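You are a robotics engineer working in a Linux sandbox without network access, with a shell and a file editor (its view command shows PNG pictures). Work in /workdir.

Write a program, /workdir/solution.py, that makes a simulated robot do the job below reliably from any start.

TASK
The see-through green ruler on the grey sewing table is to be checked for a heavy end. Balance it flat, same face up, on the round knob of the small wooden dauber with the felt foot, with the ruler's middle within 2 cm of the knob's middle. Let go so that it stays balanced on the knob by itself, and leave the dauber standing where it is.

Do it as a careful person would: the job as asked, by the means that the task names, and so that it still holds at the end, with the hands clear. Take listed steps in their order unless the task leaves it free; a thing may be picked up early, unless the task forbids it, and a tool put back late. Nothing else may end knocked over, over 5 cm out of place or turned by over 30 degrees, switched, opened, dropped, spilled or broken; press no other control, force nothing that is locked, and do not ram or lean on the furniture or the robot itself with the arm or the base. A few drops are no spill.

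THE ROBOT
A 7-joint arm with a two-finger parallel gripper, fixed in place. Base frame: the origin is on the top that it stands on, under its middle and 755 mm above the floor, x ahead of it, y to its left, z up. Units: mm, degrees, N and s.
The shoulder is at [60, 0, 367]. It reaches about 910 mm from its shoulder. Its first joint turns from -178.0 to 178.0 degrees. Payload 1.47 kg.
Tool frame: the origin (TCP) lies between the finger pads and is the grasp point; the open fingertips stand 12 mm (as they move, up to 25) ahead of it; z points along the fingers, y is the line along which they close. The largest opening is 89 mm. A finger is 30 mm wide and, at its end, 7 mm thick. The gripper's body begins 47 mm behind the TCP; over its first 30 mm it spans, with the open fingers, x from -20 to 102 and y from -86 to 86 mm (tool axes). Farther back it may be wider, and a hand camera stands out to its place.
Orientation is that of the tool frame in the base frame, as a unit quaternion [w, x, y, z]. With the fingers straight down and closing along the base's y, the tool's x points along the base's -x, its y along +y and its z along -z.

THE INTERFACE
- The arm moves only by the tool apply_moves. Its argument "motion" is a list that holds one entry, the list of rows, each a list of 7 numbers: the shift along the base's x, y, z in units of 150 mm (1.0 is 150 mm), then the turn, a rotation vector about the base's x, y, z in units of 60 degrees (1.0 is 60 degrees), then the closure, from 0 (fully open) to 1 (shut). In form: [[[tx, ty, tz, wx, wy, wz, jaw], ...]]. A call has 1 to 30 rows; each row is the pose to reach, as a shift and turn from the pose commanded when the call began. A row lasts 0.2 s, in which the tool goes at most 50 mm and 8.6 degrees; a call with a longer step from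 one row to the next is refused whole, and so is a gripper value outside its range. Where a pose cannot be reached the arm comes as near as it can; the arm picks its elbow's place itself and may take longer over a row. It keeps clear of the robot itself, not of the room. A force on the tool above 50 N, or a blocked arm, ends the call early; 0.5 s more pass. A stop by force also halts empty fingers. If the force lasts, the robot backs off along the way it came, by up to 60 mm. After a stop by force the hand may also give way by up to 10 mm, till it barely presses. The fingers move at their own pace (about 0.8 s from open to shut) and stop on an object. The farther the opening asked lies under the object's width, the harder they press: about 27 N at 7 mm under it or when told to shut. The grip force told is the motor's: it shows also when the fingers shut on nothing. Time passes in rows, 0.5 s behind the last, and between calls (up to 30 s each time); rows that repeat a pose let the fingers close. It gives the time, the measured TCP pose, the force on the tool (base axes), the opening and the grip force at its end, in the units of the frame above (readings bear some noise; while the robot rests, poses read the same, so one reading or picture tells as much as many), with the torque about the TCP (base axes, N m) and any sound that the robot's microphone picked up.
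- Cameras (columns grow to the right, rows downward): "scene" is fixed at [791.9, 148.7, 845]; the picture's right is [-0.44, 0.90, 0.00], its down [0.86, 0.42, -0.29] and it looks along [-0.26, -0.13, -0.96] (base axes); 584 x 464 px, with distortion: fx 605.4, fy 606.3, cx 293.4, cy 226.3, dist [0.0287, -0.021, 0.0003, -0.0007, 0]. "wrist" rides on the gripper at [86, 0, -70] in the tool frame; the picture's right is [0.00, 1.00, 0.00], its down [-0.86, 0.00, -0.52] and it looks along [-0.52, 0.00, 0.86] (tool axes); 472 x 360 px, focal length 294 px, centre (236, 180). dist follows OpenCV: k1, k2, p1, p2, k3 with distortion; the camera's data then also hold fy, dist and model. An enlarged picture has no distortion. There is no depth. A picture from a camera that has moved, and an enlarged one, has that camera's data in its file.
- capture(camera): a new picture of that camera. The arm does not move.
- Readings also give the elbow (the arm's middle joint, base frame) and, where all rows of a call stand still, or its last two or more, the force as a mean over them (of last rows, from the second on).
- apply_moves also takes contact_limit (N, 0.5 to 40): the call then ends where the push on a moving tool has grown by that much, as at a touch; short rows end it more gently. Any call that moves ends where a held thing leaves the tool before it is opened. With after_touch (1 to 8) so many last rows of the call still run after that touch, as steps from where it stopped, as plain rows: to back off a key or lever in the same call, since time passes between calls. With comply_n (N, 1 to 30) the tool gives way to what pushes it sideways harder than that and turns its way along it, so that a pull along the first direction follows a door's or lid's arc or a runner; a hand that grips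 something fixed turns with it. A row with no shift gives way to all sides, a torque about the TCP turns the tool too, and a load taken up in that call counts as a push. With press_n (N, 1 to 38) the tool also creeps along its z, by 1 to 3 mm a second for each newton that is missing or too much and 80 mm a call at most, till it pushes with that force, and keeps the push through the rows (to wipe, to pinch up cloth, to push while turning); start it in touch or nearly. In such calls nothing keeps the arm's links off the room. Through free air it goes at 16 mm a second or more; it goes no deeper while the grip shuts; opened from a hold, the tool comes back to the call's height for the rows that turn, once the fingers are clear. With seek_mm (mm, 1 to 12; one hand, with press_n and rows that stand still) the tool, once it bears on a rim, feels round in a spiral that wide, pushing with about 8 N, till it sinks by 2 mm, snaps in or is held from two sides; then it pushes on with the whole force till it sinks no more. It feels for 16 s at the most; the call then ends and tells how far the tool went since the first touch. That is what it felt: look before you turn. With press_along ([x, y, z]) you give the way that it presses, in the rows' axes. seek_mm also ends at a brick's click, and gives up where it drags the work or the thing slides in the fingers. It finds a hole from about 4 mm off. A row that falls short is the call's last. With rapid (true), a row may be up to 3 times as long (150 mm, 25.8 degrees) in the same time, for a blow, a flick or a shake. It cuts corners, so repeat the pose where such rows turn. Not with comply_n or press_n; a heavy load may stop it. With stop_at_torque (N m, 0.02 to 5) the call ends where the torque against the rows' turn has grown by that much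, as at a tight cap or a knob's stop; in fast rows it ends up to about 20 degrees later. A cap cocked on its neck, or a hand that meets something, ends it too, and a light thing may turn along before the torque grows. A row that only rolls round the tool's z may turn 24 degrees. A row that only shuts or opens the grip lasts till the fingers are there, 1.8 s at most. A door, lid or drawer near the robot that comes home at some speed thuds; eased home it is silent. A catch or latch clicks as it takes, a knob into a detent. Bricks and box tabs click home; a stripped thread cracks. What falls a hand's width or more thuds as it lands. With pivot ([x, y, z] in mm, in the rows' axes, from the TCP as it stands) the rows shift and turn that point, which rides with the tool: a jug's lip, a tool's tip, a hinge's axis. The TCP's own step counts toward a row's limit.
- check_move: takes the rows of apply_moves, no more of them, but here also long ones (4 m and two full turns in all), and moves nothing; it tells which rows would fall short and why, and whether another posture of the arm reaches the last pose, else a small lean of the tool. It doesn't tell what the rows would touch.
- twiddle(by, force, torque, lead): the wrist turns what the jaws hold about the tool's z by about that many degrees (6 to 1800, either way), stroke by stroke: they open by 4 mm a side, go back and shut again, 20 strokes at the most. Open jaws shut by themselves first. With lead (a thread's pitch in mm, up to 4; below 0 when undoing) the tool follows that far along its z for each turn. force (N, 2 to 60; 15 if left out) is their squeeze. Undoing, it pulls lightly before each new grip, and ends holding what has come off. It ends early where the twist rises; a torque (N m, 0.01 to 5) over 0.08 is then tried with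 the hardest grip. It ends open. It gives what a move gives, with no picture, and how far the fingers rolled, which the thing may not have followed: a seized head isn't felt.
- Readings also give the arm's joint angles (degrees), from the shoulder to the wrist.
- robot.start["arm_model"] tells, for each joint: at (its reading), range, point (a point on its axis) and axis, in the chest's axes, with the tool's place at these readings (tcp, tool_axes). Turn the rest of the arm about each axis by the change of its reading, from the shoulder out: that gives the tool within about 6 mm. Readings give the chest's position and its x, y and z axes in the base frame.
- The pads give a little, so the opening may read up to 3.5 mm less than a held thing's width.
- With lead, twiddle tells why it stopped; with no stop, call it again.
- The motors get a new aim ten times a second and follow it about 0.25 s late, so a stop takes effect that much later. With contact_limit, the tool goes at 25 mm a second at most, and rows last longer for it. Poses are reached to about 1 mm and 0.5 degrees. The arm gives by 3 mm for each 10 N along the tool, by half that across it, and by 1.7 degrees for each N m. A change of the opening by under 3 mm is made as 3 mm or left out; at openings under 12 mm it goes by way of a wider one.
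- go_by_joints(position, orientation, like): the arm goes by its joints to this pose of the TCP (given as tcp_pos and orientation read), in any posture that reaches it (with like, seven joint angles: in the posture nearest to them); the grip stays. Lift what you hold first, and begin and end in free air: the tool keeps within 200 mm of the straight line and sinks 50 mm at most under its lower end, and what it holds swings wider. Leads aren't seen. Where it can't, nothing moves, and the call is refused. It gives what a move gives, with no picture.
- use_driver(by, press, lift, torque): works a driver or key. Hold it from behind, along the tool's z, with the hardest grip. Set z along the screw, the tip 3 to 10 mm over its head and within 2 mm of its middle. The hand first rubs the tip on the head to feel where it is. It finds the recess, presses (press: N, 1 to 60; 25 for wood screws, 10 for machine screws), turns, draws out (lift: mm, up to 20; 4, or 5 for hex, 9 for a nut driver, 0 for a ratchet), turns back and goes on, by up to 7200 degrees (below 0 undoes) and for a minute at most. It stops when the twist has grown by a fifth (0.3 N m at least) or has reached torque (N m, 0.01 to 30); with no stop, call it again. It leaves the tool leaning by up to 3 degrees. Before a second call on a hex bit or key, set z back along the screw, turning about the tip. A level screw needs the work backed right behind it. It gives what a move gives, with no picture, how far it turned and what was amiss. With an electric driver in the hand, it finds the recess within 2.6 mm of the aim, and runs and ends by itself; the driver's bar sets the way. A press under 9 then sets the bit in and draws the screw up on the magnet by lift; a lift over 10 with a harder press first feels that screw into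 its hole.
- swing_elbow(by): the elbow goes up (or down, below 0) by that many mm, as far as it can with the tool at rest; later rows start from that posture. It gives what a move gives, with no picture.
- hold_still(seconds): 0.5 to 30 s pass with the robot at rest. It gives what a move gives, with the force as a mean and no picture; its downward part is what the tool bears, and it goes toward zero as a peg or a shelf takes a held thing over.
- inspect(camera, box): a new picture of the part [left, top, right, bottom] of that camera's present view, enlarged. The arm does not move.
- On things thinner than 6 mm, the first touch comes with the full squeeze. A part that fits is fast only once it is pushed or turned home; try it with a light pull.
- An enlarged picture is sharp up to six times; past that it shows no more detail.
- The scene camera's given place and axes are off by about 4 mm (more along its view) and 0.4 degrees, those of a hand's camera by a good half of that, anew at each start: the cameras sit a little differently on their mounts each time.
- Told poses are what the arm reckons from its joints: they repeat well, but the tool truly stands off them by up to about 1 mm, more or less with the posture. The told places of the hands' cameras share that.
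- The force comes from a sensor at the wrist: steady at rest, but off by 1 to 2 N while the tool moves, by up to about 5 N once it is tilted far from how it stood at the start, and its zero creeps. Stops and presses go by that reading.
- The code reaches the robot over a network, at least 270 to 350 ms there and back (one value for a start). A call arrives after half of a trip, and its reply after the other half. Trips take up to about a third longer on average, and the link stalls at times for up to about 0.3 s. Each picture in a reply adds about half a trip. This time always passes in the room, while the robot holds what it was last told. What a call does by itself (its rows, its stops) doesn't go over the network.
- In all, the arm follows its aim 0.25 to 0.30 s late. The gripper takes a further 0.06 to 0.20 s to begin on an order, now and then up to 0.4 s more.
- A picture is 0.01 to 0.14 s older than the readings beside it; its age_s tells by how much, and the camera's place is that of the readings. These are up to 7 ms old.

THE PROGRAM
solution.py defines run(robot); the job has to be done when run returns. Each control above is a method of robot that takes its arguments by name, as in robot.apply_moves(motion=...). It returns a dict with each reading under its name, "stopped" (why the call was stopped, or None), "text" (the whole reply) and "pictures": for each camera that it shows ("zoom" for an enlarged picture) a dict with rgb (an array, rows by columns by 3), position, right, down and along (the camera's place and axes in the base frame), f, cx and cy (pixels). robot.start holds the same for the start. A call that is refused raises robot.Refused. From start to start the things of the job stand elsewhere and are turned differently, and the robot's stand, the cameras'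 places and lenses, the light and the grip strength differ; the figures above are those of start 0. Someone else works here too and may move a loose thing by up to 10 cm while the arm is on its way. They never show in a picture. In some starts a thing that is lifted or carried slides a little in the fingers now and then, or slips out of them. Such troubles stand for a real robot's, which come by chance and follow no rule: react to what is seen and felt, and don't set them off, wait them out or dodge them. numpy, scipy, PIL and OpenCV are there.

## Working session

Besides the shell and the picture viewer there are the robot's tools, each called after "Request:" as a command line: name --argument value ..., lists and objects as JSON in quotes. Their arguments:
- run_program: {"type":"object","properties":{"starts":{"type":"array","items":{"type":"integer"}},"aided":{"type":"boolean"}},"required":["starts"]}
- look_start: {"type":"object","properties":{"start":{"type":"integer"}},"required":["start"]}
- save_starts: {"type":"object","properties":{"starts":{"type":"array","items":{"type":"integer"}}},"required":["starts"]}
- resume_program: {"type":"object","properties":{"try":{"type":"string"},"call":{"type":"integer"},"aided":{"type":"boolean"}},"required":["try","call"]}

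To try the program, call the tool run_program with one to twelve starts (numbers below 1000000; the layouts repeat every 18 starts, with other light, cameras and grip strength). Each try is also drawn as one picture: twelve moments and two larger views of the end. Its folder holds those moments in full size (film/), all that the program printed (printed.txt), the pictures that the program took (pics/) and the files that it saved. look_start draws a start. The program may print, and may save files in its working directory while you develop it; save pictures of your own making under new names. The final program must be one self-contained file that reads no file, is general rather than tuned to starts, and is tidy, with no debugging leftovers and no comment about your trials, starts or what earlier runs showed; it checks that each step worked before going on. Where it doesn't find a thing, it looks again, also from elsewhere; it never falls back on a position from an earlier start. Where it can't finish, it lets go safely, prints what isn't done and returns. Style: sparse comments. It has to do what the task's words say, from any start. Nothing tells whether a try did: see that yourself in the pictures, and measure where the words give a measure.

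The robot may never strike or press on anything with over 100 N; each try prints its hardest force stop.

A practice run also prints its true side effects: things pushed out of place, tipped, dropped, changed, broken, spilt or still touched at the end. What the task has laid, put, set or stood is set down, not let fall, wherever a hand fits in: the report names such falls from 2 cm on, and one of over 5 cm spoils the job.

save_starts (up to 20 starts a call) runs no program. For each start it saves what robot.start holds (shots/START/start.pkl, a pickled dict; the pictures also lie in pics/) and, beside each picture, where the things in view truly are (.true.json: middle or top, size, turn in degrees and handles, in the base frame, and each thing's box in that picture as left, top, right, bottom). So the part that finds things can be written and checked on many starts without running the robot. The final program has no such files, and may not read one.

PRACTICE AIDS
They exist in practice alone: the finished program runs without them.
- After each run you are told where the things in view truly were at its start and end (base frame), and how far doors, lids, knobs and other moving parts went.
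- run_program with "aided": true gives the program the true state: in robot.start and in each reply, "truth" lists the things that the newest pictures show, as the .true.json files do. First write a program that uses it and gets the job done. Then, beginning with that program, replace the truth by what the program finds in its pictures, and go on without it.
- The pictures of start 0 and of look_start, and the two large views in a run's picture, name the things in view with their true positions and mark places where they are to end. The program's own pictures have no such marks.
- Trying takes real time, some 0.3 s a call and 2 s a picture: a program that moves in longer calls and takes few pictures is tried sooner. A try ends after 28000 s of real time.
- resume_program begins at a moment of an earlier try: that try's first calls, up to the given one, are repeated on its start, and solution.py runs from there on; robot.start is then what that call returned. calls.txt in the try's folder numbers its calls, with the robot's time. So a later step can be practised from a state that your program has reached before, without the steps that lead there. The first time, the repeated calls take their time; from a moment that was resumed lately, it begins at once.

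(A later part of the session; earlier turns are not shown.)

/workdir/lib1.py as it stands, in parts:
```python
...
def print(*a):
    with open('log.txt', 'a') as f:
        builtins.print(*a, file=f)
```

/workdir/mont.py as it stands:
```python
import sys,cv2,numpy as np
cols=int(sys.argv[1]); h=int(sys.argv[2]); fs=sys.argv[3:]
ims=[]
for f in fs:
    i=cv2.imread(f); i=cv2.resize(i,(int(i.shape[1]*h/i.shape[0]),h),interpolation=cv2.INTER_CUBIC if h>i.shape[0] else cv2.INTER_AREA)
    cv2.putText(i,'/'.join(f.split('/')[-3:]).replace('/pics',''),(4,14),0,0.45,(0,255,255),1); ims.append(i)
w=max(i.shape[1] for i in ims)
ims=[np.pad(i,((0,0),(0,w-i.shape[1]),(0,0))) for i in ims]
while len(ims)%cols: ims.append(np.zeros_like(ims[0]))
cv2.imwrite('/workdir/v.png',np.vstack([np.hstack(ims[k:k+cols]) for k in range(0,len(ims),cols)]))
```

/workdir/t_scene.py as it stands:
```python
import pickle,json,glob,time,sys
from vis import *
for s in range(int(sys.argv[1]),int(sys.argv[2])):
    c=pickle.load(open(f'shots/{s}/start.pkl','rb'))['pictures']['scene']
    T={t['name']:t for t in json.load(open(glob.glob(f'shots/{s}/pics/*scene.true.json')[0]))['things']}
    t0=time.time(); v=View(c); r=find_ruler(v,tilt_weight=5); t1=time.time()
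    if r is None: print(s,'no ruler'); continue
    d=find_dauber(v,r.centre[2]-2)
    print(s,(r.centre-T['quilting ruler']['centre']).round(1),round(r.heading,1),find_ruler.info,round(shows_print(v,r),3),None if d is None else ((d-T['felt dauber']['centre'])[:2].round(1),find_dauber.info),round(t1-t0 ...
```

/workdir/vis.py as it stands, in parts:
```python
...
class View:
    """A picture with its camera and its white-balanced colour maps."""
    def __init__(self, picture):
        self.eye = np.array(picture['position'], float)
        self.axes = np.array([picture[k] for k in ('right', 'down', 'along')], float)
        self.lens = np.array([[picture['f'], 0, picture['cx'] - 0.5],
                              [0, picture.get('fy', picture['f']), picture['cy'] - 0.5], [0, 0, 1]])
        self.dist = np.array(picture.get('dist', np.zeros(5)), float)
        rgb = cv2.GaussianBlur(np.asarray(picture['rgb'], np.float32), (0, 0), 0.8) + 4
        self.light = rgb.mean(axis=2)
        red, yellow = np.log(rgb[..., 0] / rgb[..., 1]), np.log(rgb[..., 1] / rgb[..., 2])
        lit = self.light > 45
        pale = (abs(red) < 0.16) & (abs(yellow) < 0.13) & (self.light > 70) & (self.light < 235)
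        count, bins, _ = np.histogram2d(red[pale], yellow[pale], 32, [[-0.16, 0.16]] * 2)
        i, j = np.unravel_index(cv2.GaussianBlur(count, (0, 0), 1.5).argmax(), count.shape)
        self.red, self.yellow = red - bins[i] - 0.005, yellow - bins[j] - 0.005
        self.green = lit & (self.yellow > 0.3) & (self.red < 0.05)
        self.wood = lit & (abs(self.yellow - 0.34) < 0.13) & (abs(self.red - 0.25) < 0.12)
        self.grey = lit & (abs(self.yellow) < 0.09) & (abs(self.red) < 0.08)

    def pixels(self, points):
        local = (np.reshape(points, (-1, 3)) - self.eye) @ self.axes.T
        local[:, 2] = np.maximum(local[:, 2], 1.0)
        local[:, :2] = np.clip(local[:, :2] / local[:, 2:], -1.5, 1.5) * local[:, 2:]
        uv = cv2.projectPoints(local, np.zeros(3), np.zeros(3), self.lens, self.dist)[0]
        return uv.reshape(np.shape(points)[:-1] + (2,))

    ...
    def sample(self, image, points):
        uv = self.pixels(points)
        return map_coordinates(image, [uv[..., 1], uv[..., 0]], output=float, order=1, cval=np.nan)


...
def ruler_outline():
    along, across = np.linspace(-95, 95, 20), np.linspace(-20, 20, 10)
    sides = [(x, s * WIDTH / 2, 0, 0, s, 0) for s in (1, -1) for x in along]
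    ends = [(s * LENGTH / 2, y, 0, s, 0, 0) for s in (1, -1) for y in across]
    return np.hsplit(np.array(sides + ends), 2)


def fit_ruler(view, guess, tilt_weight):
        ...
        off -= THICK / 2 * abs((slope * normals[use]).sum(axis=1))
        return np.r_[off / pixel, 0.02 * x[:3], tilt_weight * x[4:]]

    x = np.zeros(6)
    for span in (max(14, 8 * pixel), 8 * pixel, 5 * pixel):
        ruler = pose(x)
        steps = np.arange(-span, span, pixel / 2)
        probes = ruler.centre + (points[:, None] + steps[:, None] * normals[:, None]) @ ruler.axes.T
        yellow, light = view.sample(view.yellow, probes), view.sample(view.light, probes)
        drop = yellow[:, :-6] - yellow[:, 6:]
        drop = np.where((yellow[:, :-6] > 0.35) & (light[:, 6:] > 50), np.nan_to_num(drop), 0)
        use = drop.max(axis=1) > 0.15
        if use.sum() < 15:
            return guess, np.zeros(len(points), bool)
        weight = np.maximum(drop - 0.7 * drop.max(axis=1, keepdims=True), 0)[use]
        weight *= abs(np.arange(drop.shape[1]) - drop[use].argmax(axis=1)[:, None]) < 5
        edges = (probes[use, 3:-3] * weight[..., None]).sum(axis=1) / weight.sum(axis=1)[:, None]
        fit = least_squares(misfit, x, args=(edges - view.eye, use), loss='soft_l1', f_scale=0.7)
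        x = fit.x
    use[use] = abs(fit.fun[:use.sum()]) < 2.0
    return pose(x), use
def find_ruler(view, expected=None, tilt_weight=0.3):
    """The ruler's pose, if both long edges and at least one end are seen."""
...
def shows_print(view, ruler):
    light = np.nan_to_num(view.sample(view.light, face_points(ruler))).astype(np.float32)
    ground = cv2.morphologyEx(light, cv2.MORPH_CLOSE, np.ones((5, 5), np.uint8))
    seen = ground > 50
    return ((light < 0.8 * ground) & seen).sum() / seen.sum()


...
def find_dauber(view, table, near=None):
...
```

```bash
cd /workdir && python3 - <<'E'
import re
s=open('vis.py').read()
s=s.replace("""        self.green = lit""","""        self.tint = rgb[..., 1] * (1 - np.exp(-self.yellow))
        self.green = lit""")
s=s.replace("""        yellow, light = view.sample(view.yellow, probes), view.sample(view.light, probes)
        drop = yellow[:, :-6] - yellow[:, 6:]
        drop = np.where((yellow[:, :-6] > 0.35) & (light[:, 6:] > 50), np.nan_to_num(drop), 0)
        use = drop.max(axis=1) > 0.15
""","""        yellow, tint, light = (view.sample(m, probes) for m in (view.yellow, view.tint, view.light))
        border = (yellow[:, :-6] > 0.35) & (yellow[:, :-6] - yellow[:, 6:] > 0.1) & (light[:, 6:] > 50)
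        drop = np.where(border, tint[:, :-6] - tint[:, 6:], 0)
        use = drop.max(axis=1) > 15
""")
open('vis.py','w').write(s)
E
cat > t_wrist.py <<'E'
import json,glob,time,sys
from vis import *
def load(f):
    c=json.load(open(f[:-4]+'.json')); c['rgb']=cv2.imread(f)[...,::-1]; return c
for f in sum([sorted(glob.glob(a)) for a in sys.argv[1:]],[]):
    if '000_' in f: continue
    t0=time.time(); v=View(load(f)); r=find_ruler(v); t1=time.time()
    d=find_dauber(v,-35)
    ds='' if d is None else f'D {d[:2].round(1)} {find_dauber.info}'
    if r is None: print(f[5:].replace('/pics',''),'no ruler',ds); continue
    e=Rotation.from_matrix(r.axes).as_euler('ZYX',degrees=True)
    print(f[5:].replace('/pics',''),r.centre.round(1),e.round(1),*find_ruler.info,round(shows_print(v,r),3),ds,round(t1-t0,1))
E
python3 t_scene.py 0 12 | cut -c1-40; python3 t_wrist.py 'runs/008_start[14]/pics/*wrist.png' 'runs/009_start6/pics/*wrist.png' 'runs/012*/pics/*wrist.png'; grep SEE runs/008_start1/printed.txt | cut -c1-150;  grep SEE runs/008_start4/printed.txt | cut -c1-150
```

```text
0 [-2.5 -1.1 -9.9] 82.2 (array([20, 20])
1 [-0.1 -3.5 -3. ] 82.4 (array([20, 20])
2 [-4.4 -1.7  3.6] 81.8 (array([20, 20])
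3 [ -0.5   1.7 -22. ] 82.2 (array([19, 2
4 [-5.6  3.7 -6.8] 81.7 (array([20, 20])
5 [-0.3 -0.5 -2.4] 81.5 (array([20, 20])
6 [  1.   -0.5 -17.3] 81.9 (array([20, 2
7 [4.2 1.2 3.9] 82.0 (array([20, 20]), a
8 [ 0.7 -7.3 -3.5] 82.3 (array([20, 20])
9 [-10.9   2.   -1.1] 81.6 (array([20, 2
10 [  3.6  -2.3 -10.1] 81.7 (array([20, 
11 [ -5.7  -1.7 -12.4] 81.9 (array([17, 
008_start1/009_wrist.png [713.5 -88.3 -36.5] [81.8 -0.1 -0. ] [20 20] [10 10] 1.0 0.02 D [911.  -46.6] 0.82 0.2
008_start1/011_wrist.png [713.5 -88.2 -36.6] [81.8 -0.1 -0.2] [16 16] [ 0 10] 1.0 0.031  0.3
008_start1/018_wrist.png [713.8 -88.8 -22.9] [81.7  0.3  0.1] [15 15] [ 0 10] 1.0 0.034  0.3
008_start1/020_wrist.png [713.8 -88.1  52.1] [81.7  0.3  0.1] [15 15] [ 0 10] 1.0 0.033 D [891.1 -65.7] 0.8 0.4
008_start1/023_wrist.png [671.1 219.   51.8] [ 1.495e+02  5.000e-01 -1.000e-01] [15 15] [ 0 10] 1.0 0.033 D [732.2 243.1] 0.92 0.3
008_start1/025_wrist.png [732.2 246.5  33.1] [150.    0.6   0.3] [15 15] [ 0 10] 1.0 0.033  0.3
008_start1/030_wrist.png [732.7 247.1  24.5] [150.    0.5   0.4] [15 15] [ 0 10] 1.0 0.033  0.4
008_start1/035_wrist.png [733.2 247.1  24.8] [ 1.5e+02 -3.0e-01 -1.0e-01] [20 20] [10 10] 1.0 0.026 D [606.7  90.6] 0.7 0.2
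008_start4/008_wrist.png [733.5 -36.7 -35.5] [81.8 -0.2  0.5] [20 20] [10 10] 1.0 0.015 D [882.1  13. ] 0.72 0.2
008_start4/011_wrist.png [734.  -37.2 -35.3] [81.8 -0.2  0.3] [16 16] [ 0 10] 1.0 0.031  0.3
008_start4/017_wrist.png [733.9 -38.1 -22.6] [81.8 -0.   0.3] [15 15] [ 0 10] 1.0 0.031  0.3
008_start4/020_wrist.png [737.  -39.2 -35.9] [80.  -0.5 -0. ] [20 20] [10 10] 1.0 0.019  0.2
008_start4/027_wrist.png [737.  -39.  -35.5] [80.  -0.2  0.7] [20 20] [10 10] 1.0 0.015 D [884.4  11.1] 0.71 0.2
008_start4/029_wrist.png [ 728.4 -113.8  -35.9] [80.2 -0.7  0.5] [14 14] [10  0] 1.0 0.029  0.4
008_start4/035_wrist.png [ 728.2 -113.5  -35.5] [80.  -0.3  0.2] [20 20] [10 10] 1.0 0.013 D [916.  -38.8] 0.8 0.2
008_start4/037_wrist.png [ 728.7 -113.7  -35.3] [80.  -0.2  0.1] [16 16] [ 0 10] 1.0 0.031  0.3
008_start4/044_wrist.png [ 729.  -114.   -21.9] [80.  -0.  -0.1] [15 15] [ 0 10] 1.0 0.032  0.3
008_start4/046_wrist.png [ 729.  -113.7   53.2] [80.2 -0.2  0.2] [15 15] [ 0 10] 1.0 0.032  0.4
008_start4/053_wrist.png [ 7.141e+02 -3.000e-01 -3.570e+01] [102.3  -0.3   0.3] [20 20] [10 10] 1.0 0.016 D [874.   1.] 0.78 0.2
008_start4/056_wrist.png [ 7.147e+02 -3.000e-01 -3.560e+01] [102.4  -0.2   0.2] [16 16] [ 0 10] 1.0 0.03  0.3
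008_start4/062_wrist.png [715.4  -0.9 -22.8] [102.3   0.    0.3] [15 15] [ 0 10] 1.0 0.032  0.4
008_start4/065_wrist.png [ 7.15e+02 -6.00e-01  5.23e+01] [102.3  -0.2   0.2] [15 15] [ 0 10] 1.0 0.032 D [870.1   2.9] 0.84 0.4
008_start4/067_wrist.png [718.6 221.9  52.2] [149.2   0.4   0. ] [15 15] [ 0 10] 1.0 0.031 D [779.7 248. ] 0.92 0.3
008_start4/070_wrist.png [780.6 249.8  34.3] [149.1   0.4   0.2] [15 15] [ 0 10] 1.0 0.031  0.4
008_start4/074_wrist.png [780.5 250.8  25.8] [149.1   0.3   0.3] [15 15] [ 0 10] 1.0 0.031  0.4
008_start4/079_wrist.png [780.1 250.4  26.1] [149.1  -0.6  -0.2] [20 20] [10 10] 1.0 0.02 D [650.8  79.8] 0.71 0.2
009_start6/008_wrist.png [ 725.1 -195.7  -35.7] [82.5  0.5  0.4] [15 15] [10  0] 1.0 0.027 D [811.9   4.8] 0.7 0.3
009_start6/011_wrist.png no ruler 
009_start6/016_wrist.png [ 731.4 -130.2  -35.9] [82.5  0.7  0.4] [15 15] [10  0] 1.0 0.026  0.3
009_start6/018_wrist.png [ 733.1 -130.3  -34.7] [82.5  0.5  0.7] [12 12] [6 0] 1.0 0.05  0.4
009_start6/025_wrist.png no ruler 
009_start6/027_wrist.png no ruler 
009_start6/034_wrist.png [690.8 234.7 -35.5] [13.5  0.1  0.1] [14 14] [10  0] 1.0 0.0 D [714.2 297.9] 0.89 0.3
012_start0/030_wrist.png no ruler D [728.8 249.9] 0.9
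012_start1/029_wrist.png [681.2 268.3 -38.7] [60.4 -0.6 -0.1] [17 18] [10  0] 0.91 0.0 D [734.3 252.3] 0.88 0.2
012_start2/024_wrist.png no ruler D [733.1 247.5] 0.89
012_start5/058_wrist.png no ruler D [778.7 247.3] 0.92
012_start7/046_wrist.png [740.3 257.4 -34.4] [61.5 -0.1 -1. ] [17 20] [10  1] 0.96 0.009 D [787.9 244.5] 0.93 0.2
   SEE scene [(' ruler', [716.0, -84.0, -33.0], -98.0, 0, [-35.0, -31.0]), ('dauber', [730.0, 250.0, -4.0], -90.0, 0, [-35.0, 27.0])]
   SEE wrist [(' ruler', [716.0, -84.0, -33.0], -98.0, 0, [-35.0, -31.0]), ('dauber', [730.0, 250.0, -4.0], -90.0, 0, [-35.0, 27.0])]
   SEE wrist [(' ruler', [716.0, -84.0, -33.0], -98.0, 0, [-35.0, -31.0]), ('dauber', [730.0, 250.0, -4.0], -90.0, 0, [-35.0, 27.0])]
   SEE wrist [(' ruler', [716.0, -84.0, -19.0], -98.0, 0, [-21.0, -17.0]), ('dauber', [730.0, 250.0, -4.0], -90.0, 0, [-35.0, 27.0])]
   SEE wrist [(' ruler', [716.0, -84.0, 56.0], -98.0, 0, [54.0, 58.0]), ('dauber', [730.0, 250.0, -4.0], -90.0, 0, [-35.0, 27.0])]
   SEE wrist [(' ruler', [668.0, 223.0, 56.0], -30.0, 0, [54.0, 58.0]), ('dauber', [730.0, 250.0, -4.0], -90.0, 0, [-35.0, 27.0])]
   SEE wrist [(' ruler', [730.0, 250.0, 38.0], -30.0, 0, [36.0, 40.0]), ('dauber', [730.0, 250.0, -4.0], -90.0, 0, [-35.0, 27.0])]
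   SEE wrist [(' ruler', [730.0, 251.0, 29.0], -30.0, 0, [27.0, 31.0]), ('dauber', [730.0, 250.0, -4.0], -90.0, 0, [-35.0, 27.0])]
   SEE wrist [(' ruler', [730.0, 251.0, 29.0], -30.0, 0, [27.0, 31.0]), ('dauber', [730.0, 250.0, -4.0], -90.0, 0, [-35.0, 27.0])]
   SEE scene [(' ruler', [733.0, -36.0, -33.0], -98.0, 0, [-35.0, -31.0]), ('dauber', [780.0, 250.0, -4.0], -90.0, 0, [-35.0, 27.0])]
   SEE wrist [(' ruler', [733.0, -36.0, -33.0], -98.0, 0, [-35.0, -31.0]), ('dauber', [780.0, 250.0, -4.0], -90.0, 0, [-35.0, 27.0])]
   SEE wrist [(' ruler', [733.0, -36.0, -33.0], -98.0, 0, [-35.0, -31.0]), ('dauber', [780.0, 250.0, -4.0], -90.0, 0, [-35.0, 27.0])]
   SEE wrist [(' ruler', [733.0, -37.0, -20.0], -98.0, 0, [-22.0, -18.0]), ('dauber', [780.0, 250.0, -4.0], -90.0, 0, [-35.0, 27.0])]
   SEE wrist [(' ruler', [736.0, -38.0, -33.0], -100.0, 0, [-35.0, -31.0]), ('dauber', [780.0, 250.0, -4.0], -90.0, 0, [-35.0, 27.0])]
   SEE scene [(' ruler', [736.0, -38.0, -33.0], -100.0, 0, [-35.0, -31.0]), ('dauber', [780.0, 250.0, -4.0], -90.0, 0, [-35.0, 27.0])]
   SEE wrist [(' ruler', [736.0, -38.0, -33.0], -100.0, 0, [-35.0, -31.0]), ('dauber', [780.0, 250.0, -4.0], -90.0, 0, [-35.0, 27.0])]
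   SEE wrist [(' ruler', [728.0, -113.0, -33.0], -100.0, 0, [-35.0, -31.0]), ('dauber', [780.0, 250.0, -4.0], -90.0, 0, [-35.0, 27.0])]
   SEE scene [(' ruler', [728.0, -113.0, -33.0], -100.0, 0, [-35.0, -31.0]), ('dauber', [780.0, 250.0, -4.0], -90.0, 0, [-35.0, 27.0])]
   SEE wrist [(' ruler', [728.0, -113.0, -33.0], -100.0, 0, [-35.0, -31.0]), ('dauber', [780.0, 250.0, -4.0], -90.0, 0, [-35.0, 27.0])]
   SEE wrist [(' ruler', [728.0, -113.0, -33.0], -100.0, 0, [-35.0, -31.0]), ('dauber', [780.0, 250.0, -4.0], -90.0, 0, [-35.0, 27.0])]
   SEE wrist [(' ruler', [728.0, -113.0, -19.0], -100.0, 0, [-21.0, -17.0]), ('dauber', [780.0, 250.0, -4.0], -90.0, 0, [-35.0, 27.0])]
   SEE wrist [(' ruler', [728.0, -113.0, 56.0], -100.0, 0, [54.0, 58.0]), ('dauber', [780.0, 250.0, -4.0], -90.0, 0, [-35.0, 27.0])]
   SEE scene [(' ruler', [714.0, 0.0, -33.0], -77.0, 0, [-35.0, -31.0]), ('dauber', [780.0, 250.0, -4.0], -90.0, 0, [-35.0, 27.0])]
   SEE wrist [(' ruler', [714.0, 0.0, -33.0], -77.0, 0, [-35.0, -31.0]), ('dauber', [780.0, 250.0, -4.0], -90.0, 0, [-35.0, 27.0])]
   SEE wrist [(' ruler', [714.0, 0.0, -33.0], -77.0, 0, [-35.0, -31.0]), ('dauber', [780.0, 250.0, -4.0], -90.0, 0, [-35.0, 27.0])]
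   SEE wrist [(' ruler', [714.0, 0.0, -20.0], -77.0, 0, [-22.0, -18.0]), ('dauber', [780.0, 250.0, -4.0], -90.0, 0, [-35.0, 27.0])]
   SEE wrist [(' ruler', [714.0, 0.0, 55.0], -77.0, 0, [53.0, 57.0]), ('dauber', [780.0, 250.0, -4.0], -90.0, 0, [-35.0, 27.0])]
   SEE wrist [(' ruler', [718.0, 221.0, 55.0], -31.0, 0, [53.0, 57.0]), ('dauber', [780.0, 250.0, -4.0], -90.0, 0, [-35.0, 27.0])]
   SEE wrist [(' ruler', [780.0, 249.0, 37.0], -31.0, 0, [35.0, 39.0]), ('dauber', [780.0, 250.0, -4.0], -90.0, 0, [-35.0, 27.0])]
   SEE wrist [(' ruler', [780.0, 250.0, 29.0], -31.0, 0, [27.0, 31.0]), ('dauber', [780.0, 250.0, -4.0], -90.0, 0, [-35.0, 27.0])]
   SEE wrist [(' ruler', [780.0, 250.0, 29.0], -31.0, 0, [27.0, 31.0]), ('dauber', [780.0, 250.0, -4.0], -90.0, 0, [-35.0, 27.0])]
```

```bash
cd /workdir && python3 mont.py 3 400 runs/009_start6/pics/{011,025,027,034}_wrist.png runs/012_start0/pics/030_wrist.png runs/012_start2/pics/024_wrist.png runs/012_start5/pics/058_wrist.png runs/012_start7/pics/046_wrist.png runs/012_start1/pics/029_wrist.png; tail -n 5 runs/012*/log.txt | cut -c1-200
```

```text
==> runs/012_start0/log.txt <==
   SEE wrist [([677.0, 278.0, -33.0], -117.0, 180, [-35.0, -31.0]), [730.0, 250.0]]
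DROP at 0 28 -> [677.0, 278.0, -33.0] -117.0 180 dauber [730.0, 250.0, -4.0] 0 -90.0

==> runs/012_start1/log.txt <==
   SEE wrist [([678.0, 265.0, -33.0], -119.0, 180, [-35.0, -31.0]), [731.0, 249.0]]
DROP at -15 22 -> [678.0, 265.0, -33.0] -119.0 180 dauber [731.0, 249.0, -4.0] 0 -90.0

==> runs/012_start2/log.txt <==
slip [544.0, 218.0, -753.0] 29.0 [730.0, 250.0, -4.0]
slip [544.0, 218.0, -753.0] 29.0 [730.0, 250.0, -4.0]
slip [544.0, 218.0, -753.0] 29.0 [730.0, 250.0, -4.0]
slip [544.0, 218.0, -753.0] 29.0 [730.0, 250.0, -4.0]
slip [544.0, 218.0, -753.0] 29.0 [730.0, 250.0, -4.0]

==> runs/012_start5/log.txt <==
slip [544.0, 191.0, -753.0] 31.0 [780.0, 250.0, -4.0]
slip [544.0, 191.0, -753.0] 31.0 [780.0, 250.0, -4.0]
slip [544.0, 191.0, -753.0] 31.0 [780.0, 250.0, -4.0]
slip [544.0, 191.0, -753.0] 31.0 [780.0, 250.0, -4.0]
slip [544.0, 191.0, -753.0] 31.0 [780.0, 250.0, -4.0]

==> runs/012_start7/log.txt <==
touch [712.5, -23.0, -6.4] [317.1, 142.2, 415.1] [708. -23. -33.] -82.0
t: 37.0 | tcp_pos: [720.5, -39.6, -6.5] | orientation: [-0.001, 0.976, -0.001, 0.218] | wrist_force: [-0.2, 1.0, 3.6] | ft_torque: [-0.05, 0.09, 0.0] | gripper_width: 61.9 | finger_force: 1.0 | joint 
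dragged to (715.0, -40) {'name': 'quilting ruler', 'centre': [714.0, -39.0, -33.0], 'size': [200.0, 50.0, 4.0], 'yaw': -88.0, 'tilt': 0, 'foot_top_z': [-35.0, -31.0]}
   SEE wrist [([741.0, 256.0, -33.0], -119.0, 0, [-35.0, -31.0]), [788.0, 244.0]]
DROP at -20 27 -> [741.0, 256.0, -33.0] -119.0 0 dauber [788.0, 244.0, -4.0] 0 -92.0
```

View /workdir/v.png

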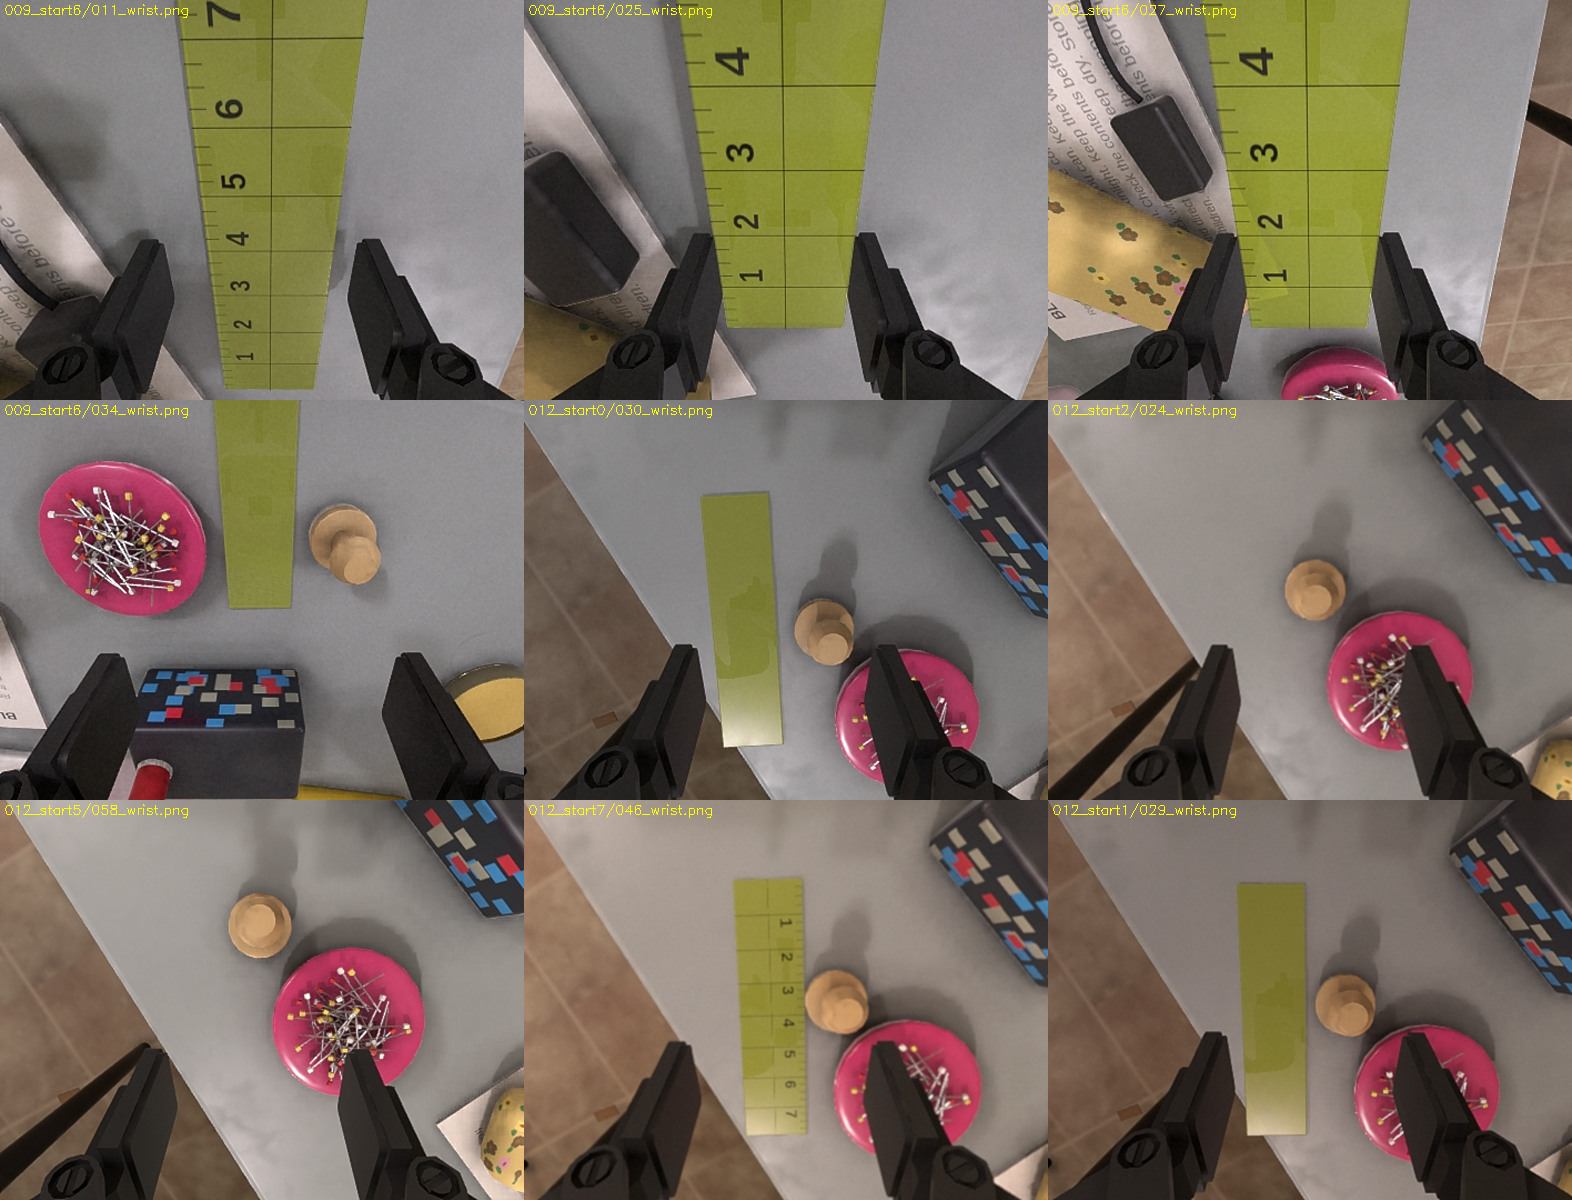

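```bash
cd /workdir && cat > dbg.py <<'E'
import json,sys
from vis import *
import vis
def load(f):
    c=json.load(open(f[:-4]+'.json')); c['rgb']=cv2.imread(f)[...,::-1]; return c
ims=[]
orig=vis.fit_ruler
for f in sys.argv[1:]:
    c=load(f); v=View(c); im=c['rgb'][...,::-1].copy(); m=im//2
    m[v.green]=(0,255,0); m[v.wood]=(0,128,255); m[v.grey]=(200,200,200)
    def spy(view,g,w):
        r,u=orig(view,g,w); P,_=ruler_outline()
        for p in view.pixels(g.centre+P@g.axes.T): cv2.circle(im,tuple(int(x) for x in p),1,(255,0,0),-1)
        for p,ok in zip(view.pixels(r.centre+P@r.axes.T),u): cv2.circle(im,tuple(int(x) for x in p),2,(0,255,255) if ok else (0,0,255),-1)
        print(f,g.centre.round(),round(g.heading),'->',r.centre.round(1),round(r.heading,1),round(r.tilt,1),u[:20].sum(),u[20:40].sum(),u[40:50].sum(),u[50:].sum())
        return r,u
    vis.fit_ruler=spy
    print(vis.find_ruler(v) is not None)
    ims.append(np.vstack([im,m]))
cv2.imwrite('v.png',np.hstack(ims))
E
python3 dbg.py runs/009_start6/pics/{011,025,027}_wrist.png runs/012_start0/pics/030_wrist.png
```

```text
runs/009_start6/pics/011_wrist.png [ 732. -132.  -32.] 83 -> [ 732.1 -131.6  -35.8] 82.5 0.7 19 19 0 0
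runs/009_start6/pics/011_wrist.png [ 734. -114.  -32.] 83 -> [ 734.9 -110.4  -36. ] 82.5 0.8 19 19 0 0
runs/009_start6/pics/011_wrist.png [ 734. -114.  -42.] 83 -> [ 734.3 -114.1  -36.8] 82.6 1.8 20 20 0 0
False
runs/009_start6/pics/025_wrist.png [ 733. -131.  -18.] 82 -> [ 733.2 -131.4  -21.4] 82.3 0.9 12 12 0 0
runs/009_start6/pics/025_wrist.png [744. -50. -18.] 82 -> [744.2 -50.5 -22.8] 82.3 0.9 12 12 0 0
runs/009_start6/pics/025_wrist.png [ 737. -108.  -36.] 82 -> [ 736.4 -107.9  -21.8] 82.3 0.8 12 12 0 0
runs/009_start6/pics/025_wrist.png [744. -51. -36.] 82 -> [744.1 -50.3 -23. ] 82.3 1.0 12 13 0 0
False
runs/009_start6/pics/027_wrist.png [ 734. -131.   57.] 82 -> [ 733.6 -131.4   54.3] 82.3 0.8 12 12 0 0
runs/009_start6/pics/027_wrist.png [744. -51.  57.] 82 -> [744.6 -50.8  53.2] 82.3 0.7 12 12 0 0
runs/009_start6/pics/027_wrist.png [ 737. -108.   39.] 82 -> [ 736.8 -107.8   54. ] 82.3 0.7 12 12 0 0
runs/009_start6/pics/027_wrist.png [745. -51.  39.] 82 -> [744.6 -50.7  53.2] 82.3 0.7 12 12 0 0
False
runs/012_start0/pics/030_wrist.png [675. 277. -32.] 63 -> [674.6 277.8 -35.8] 63.2 0.2 16 17 10 0
runs/012_start0/pics/030_wrist.png [685. 297. -32.] 63 -> [684.4 297.1 -35.7] 63.2 0.2 16 17 0 0
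runs/012_start0/pics/030_wrist.png [673. 284. -62.] 63 -> [674.6 277.7 -35.6] 63.2 0.1 16 17 10 0
False
```

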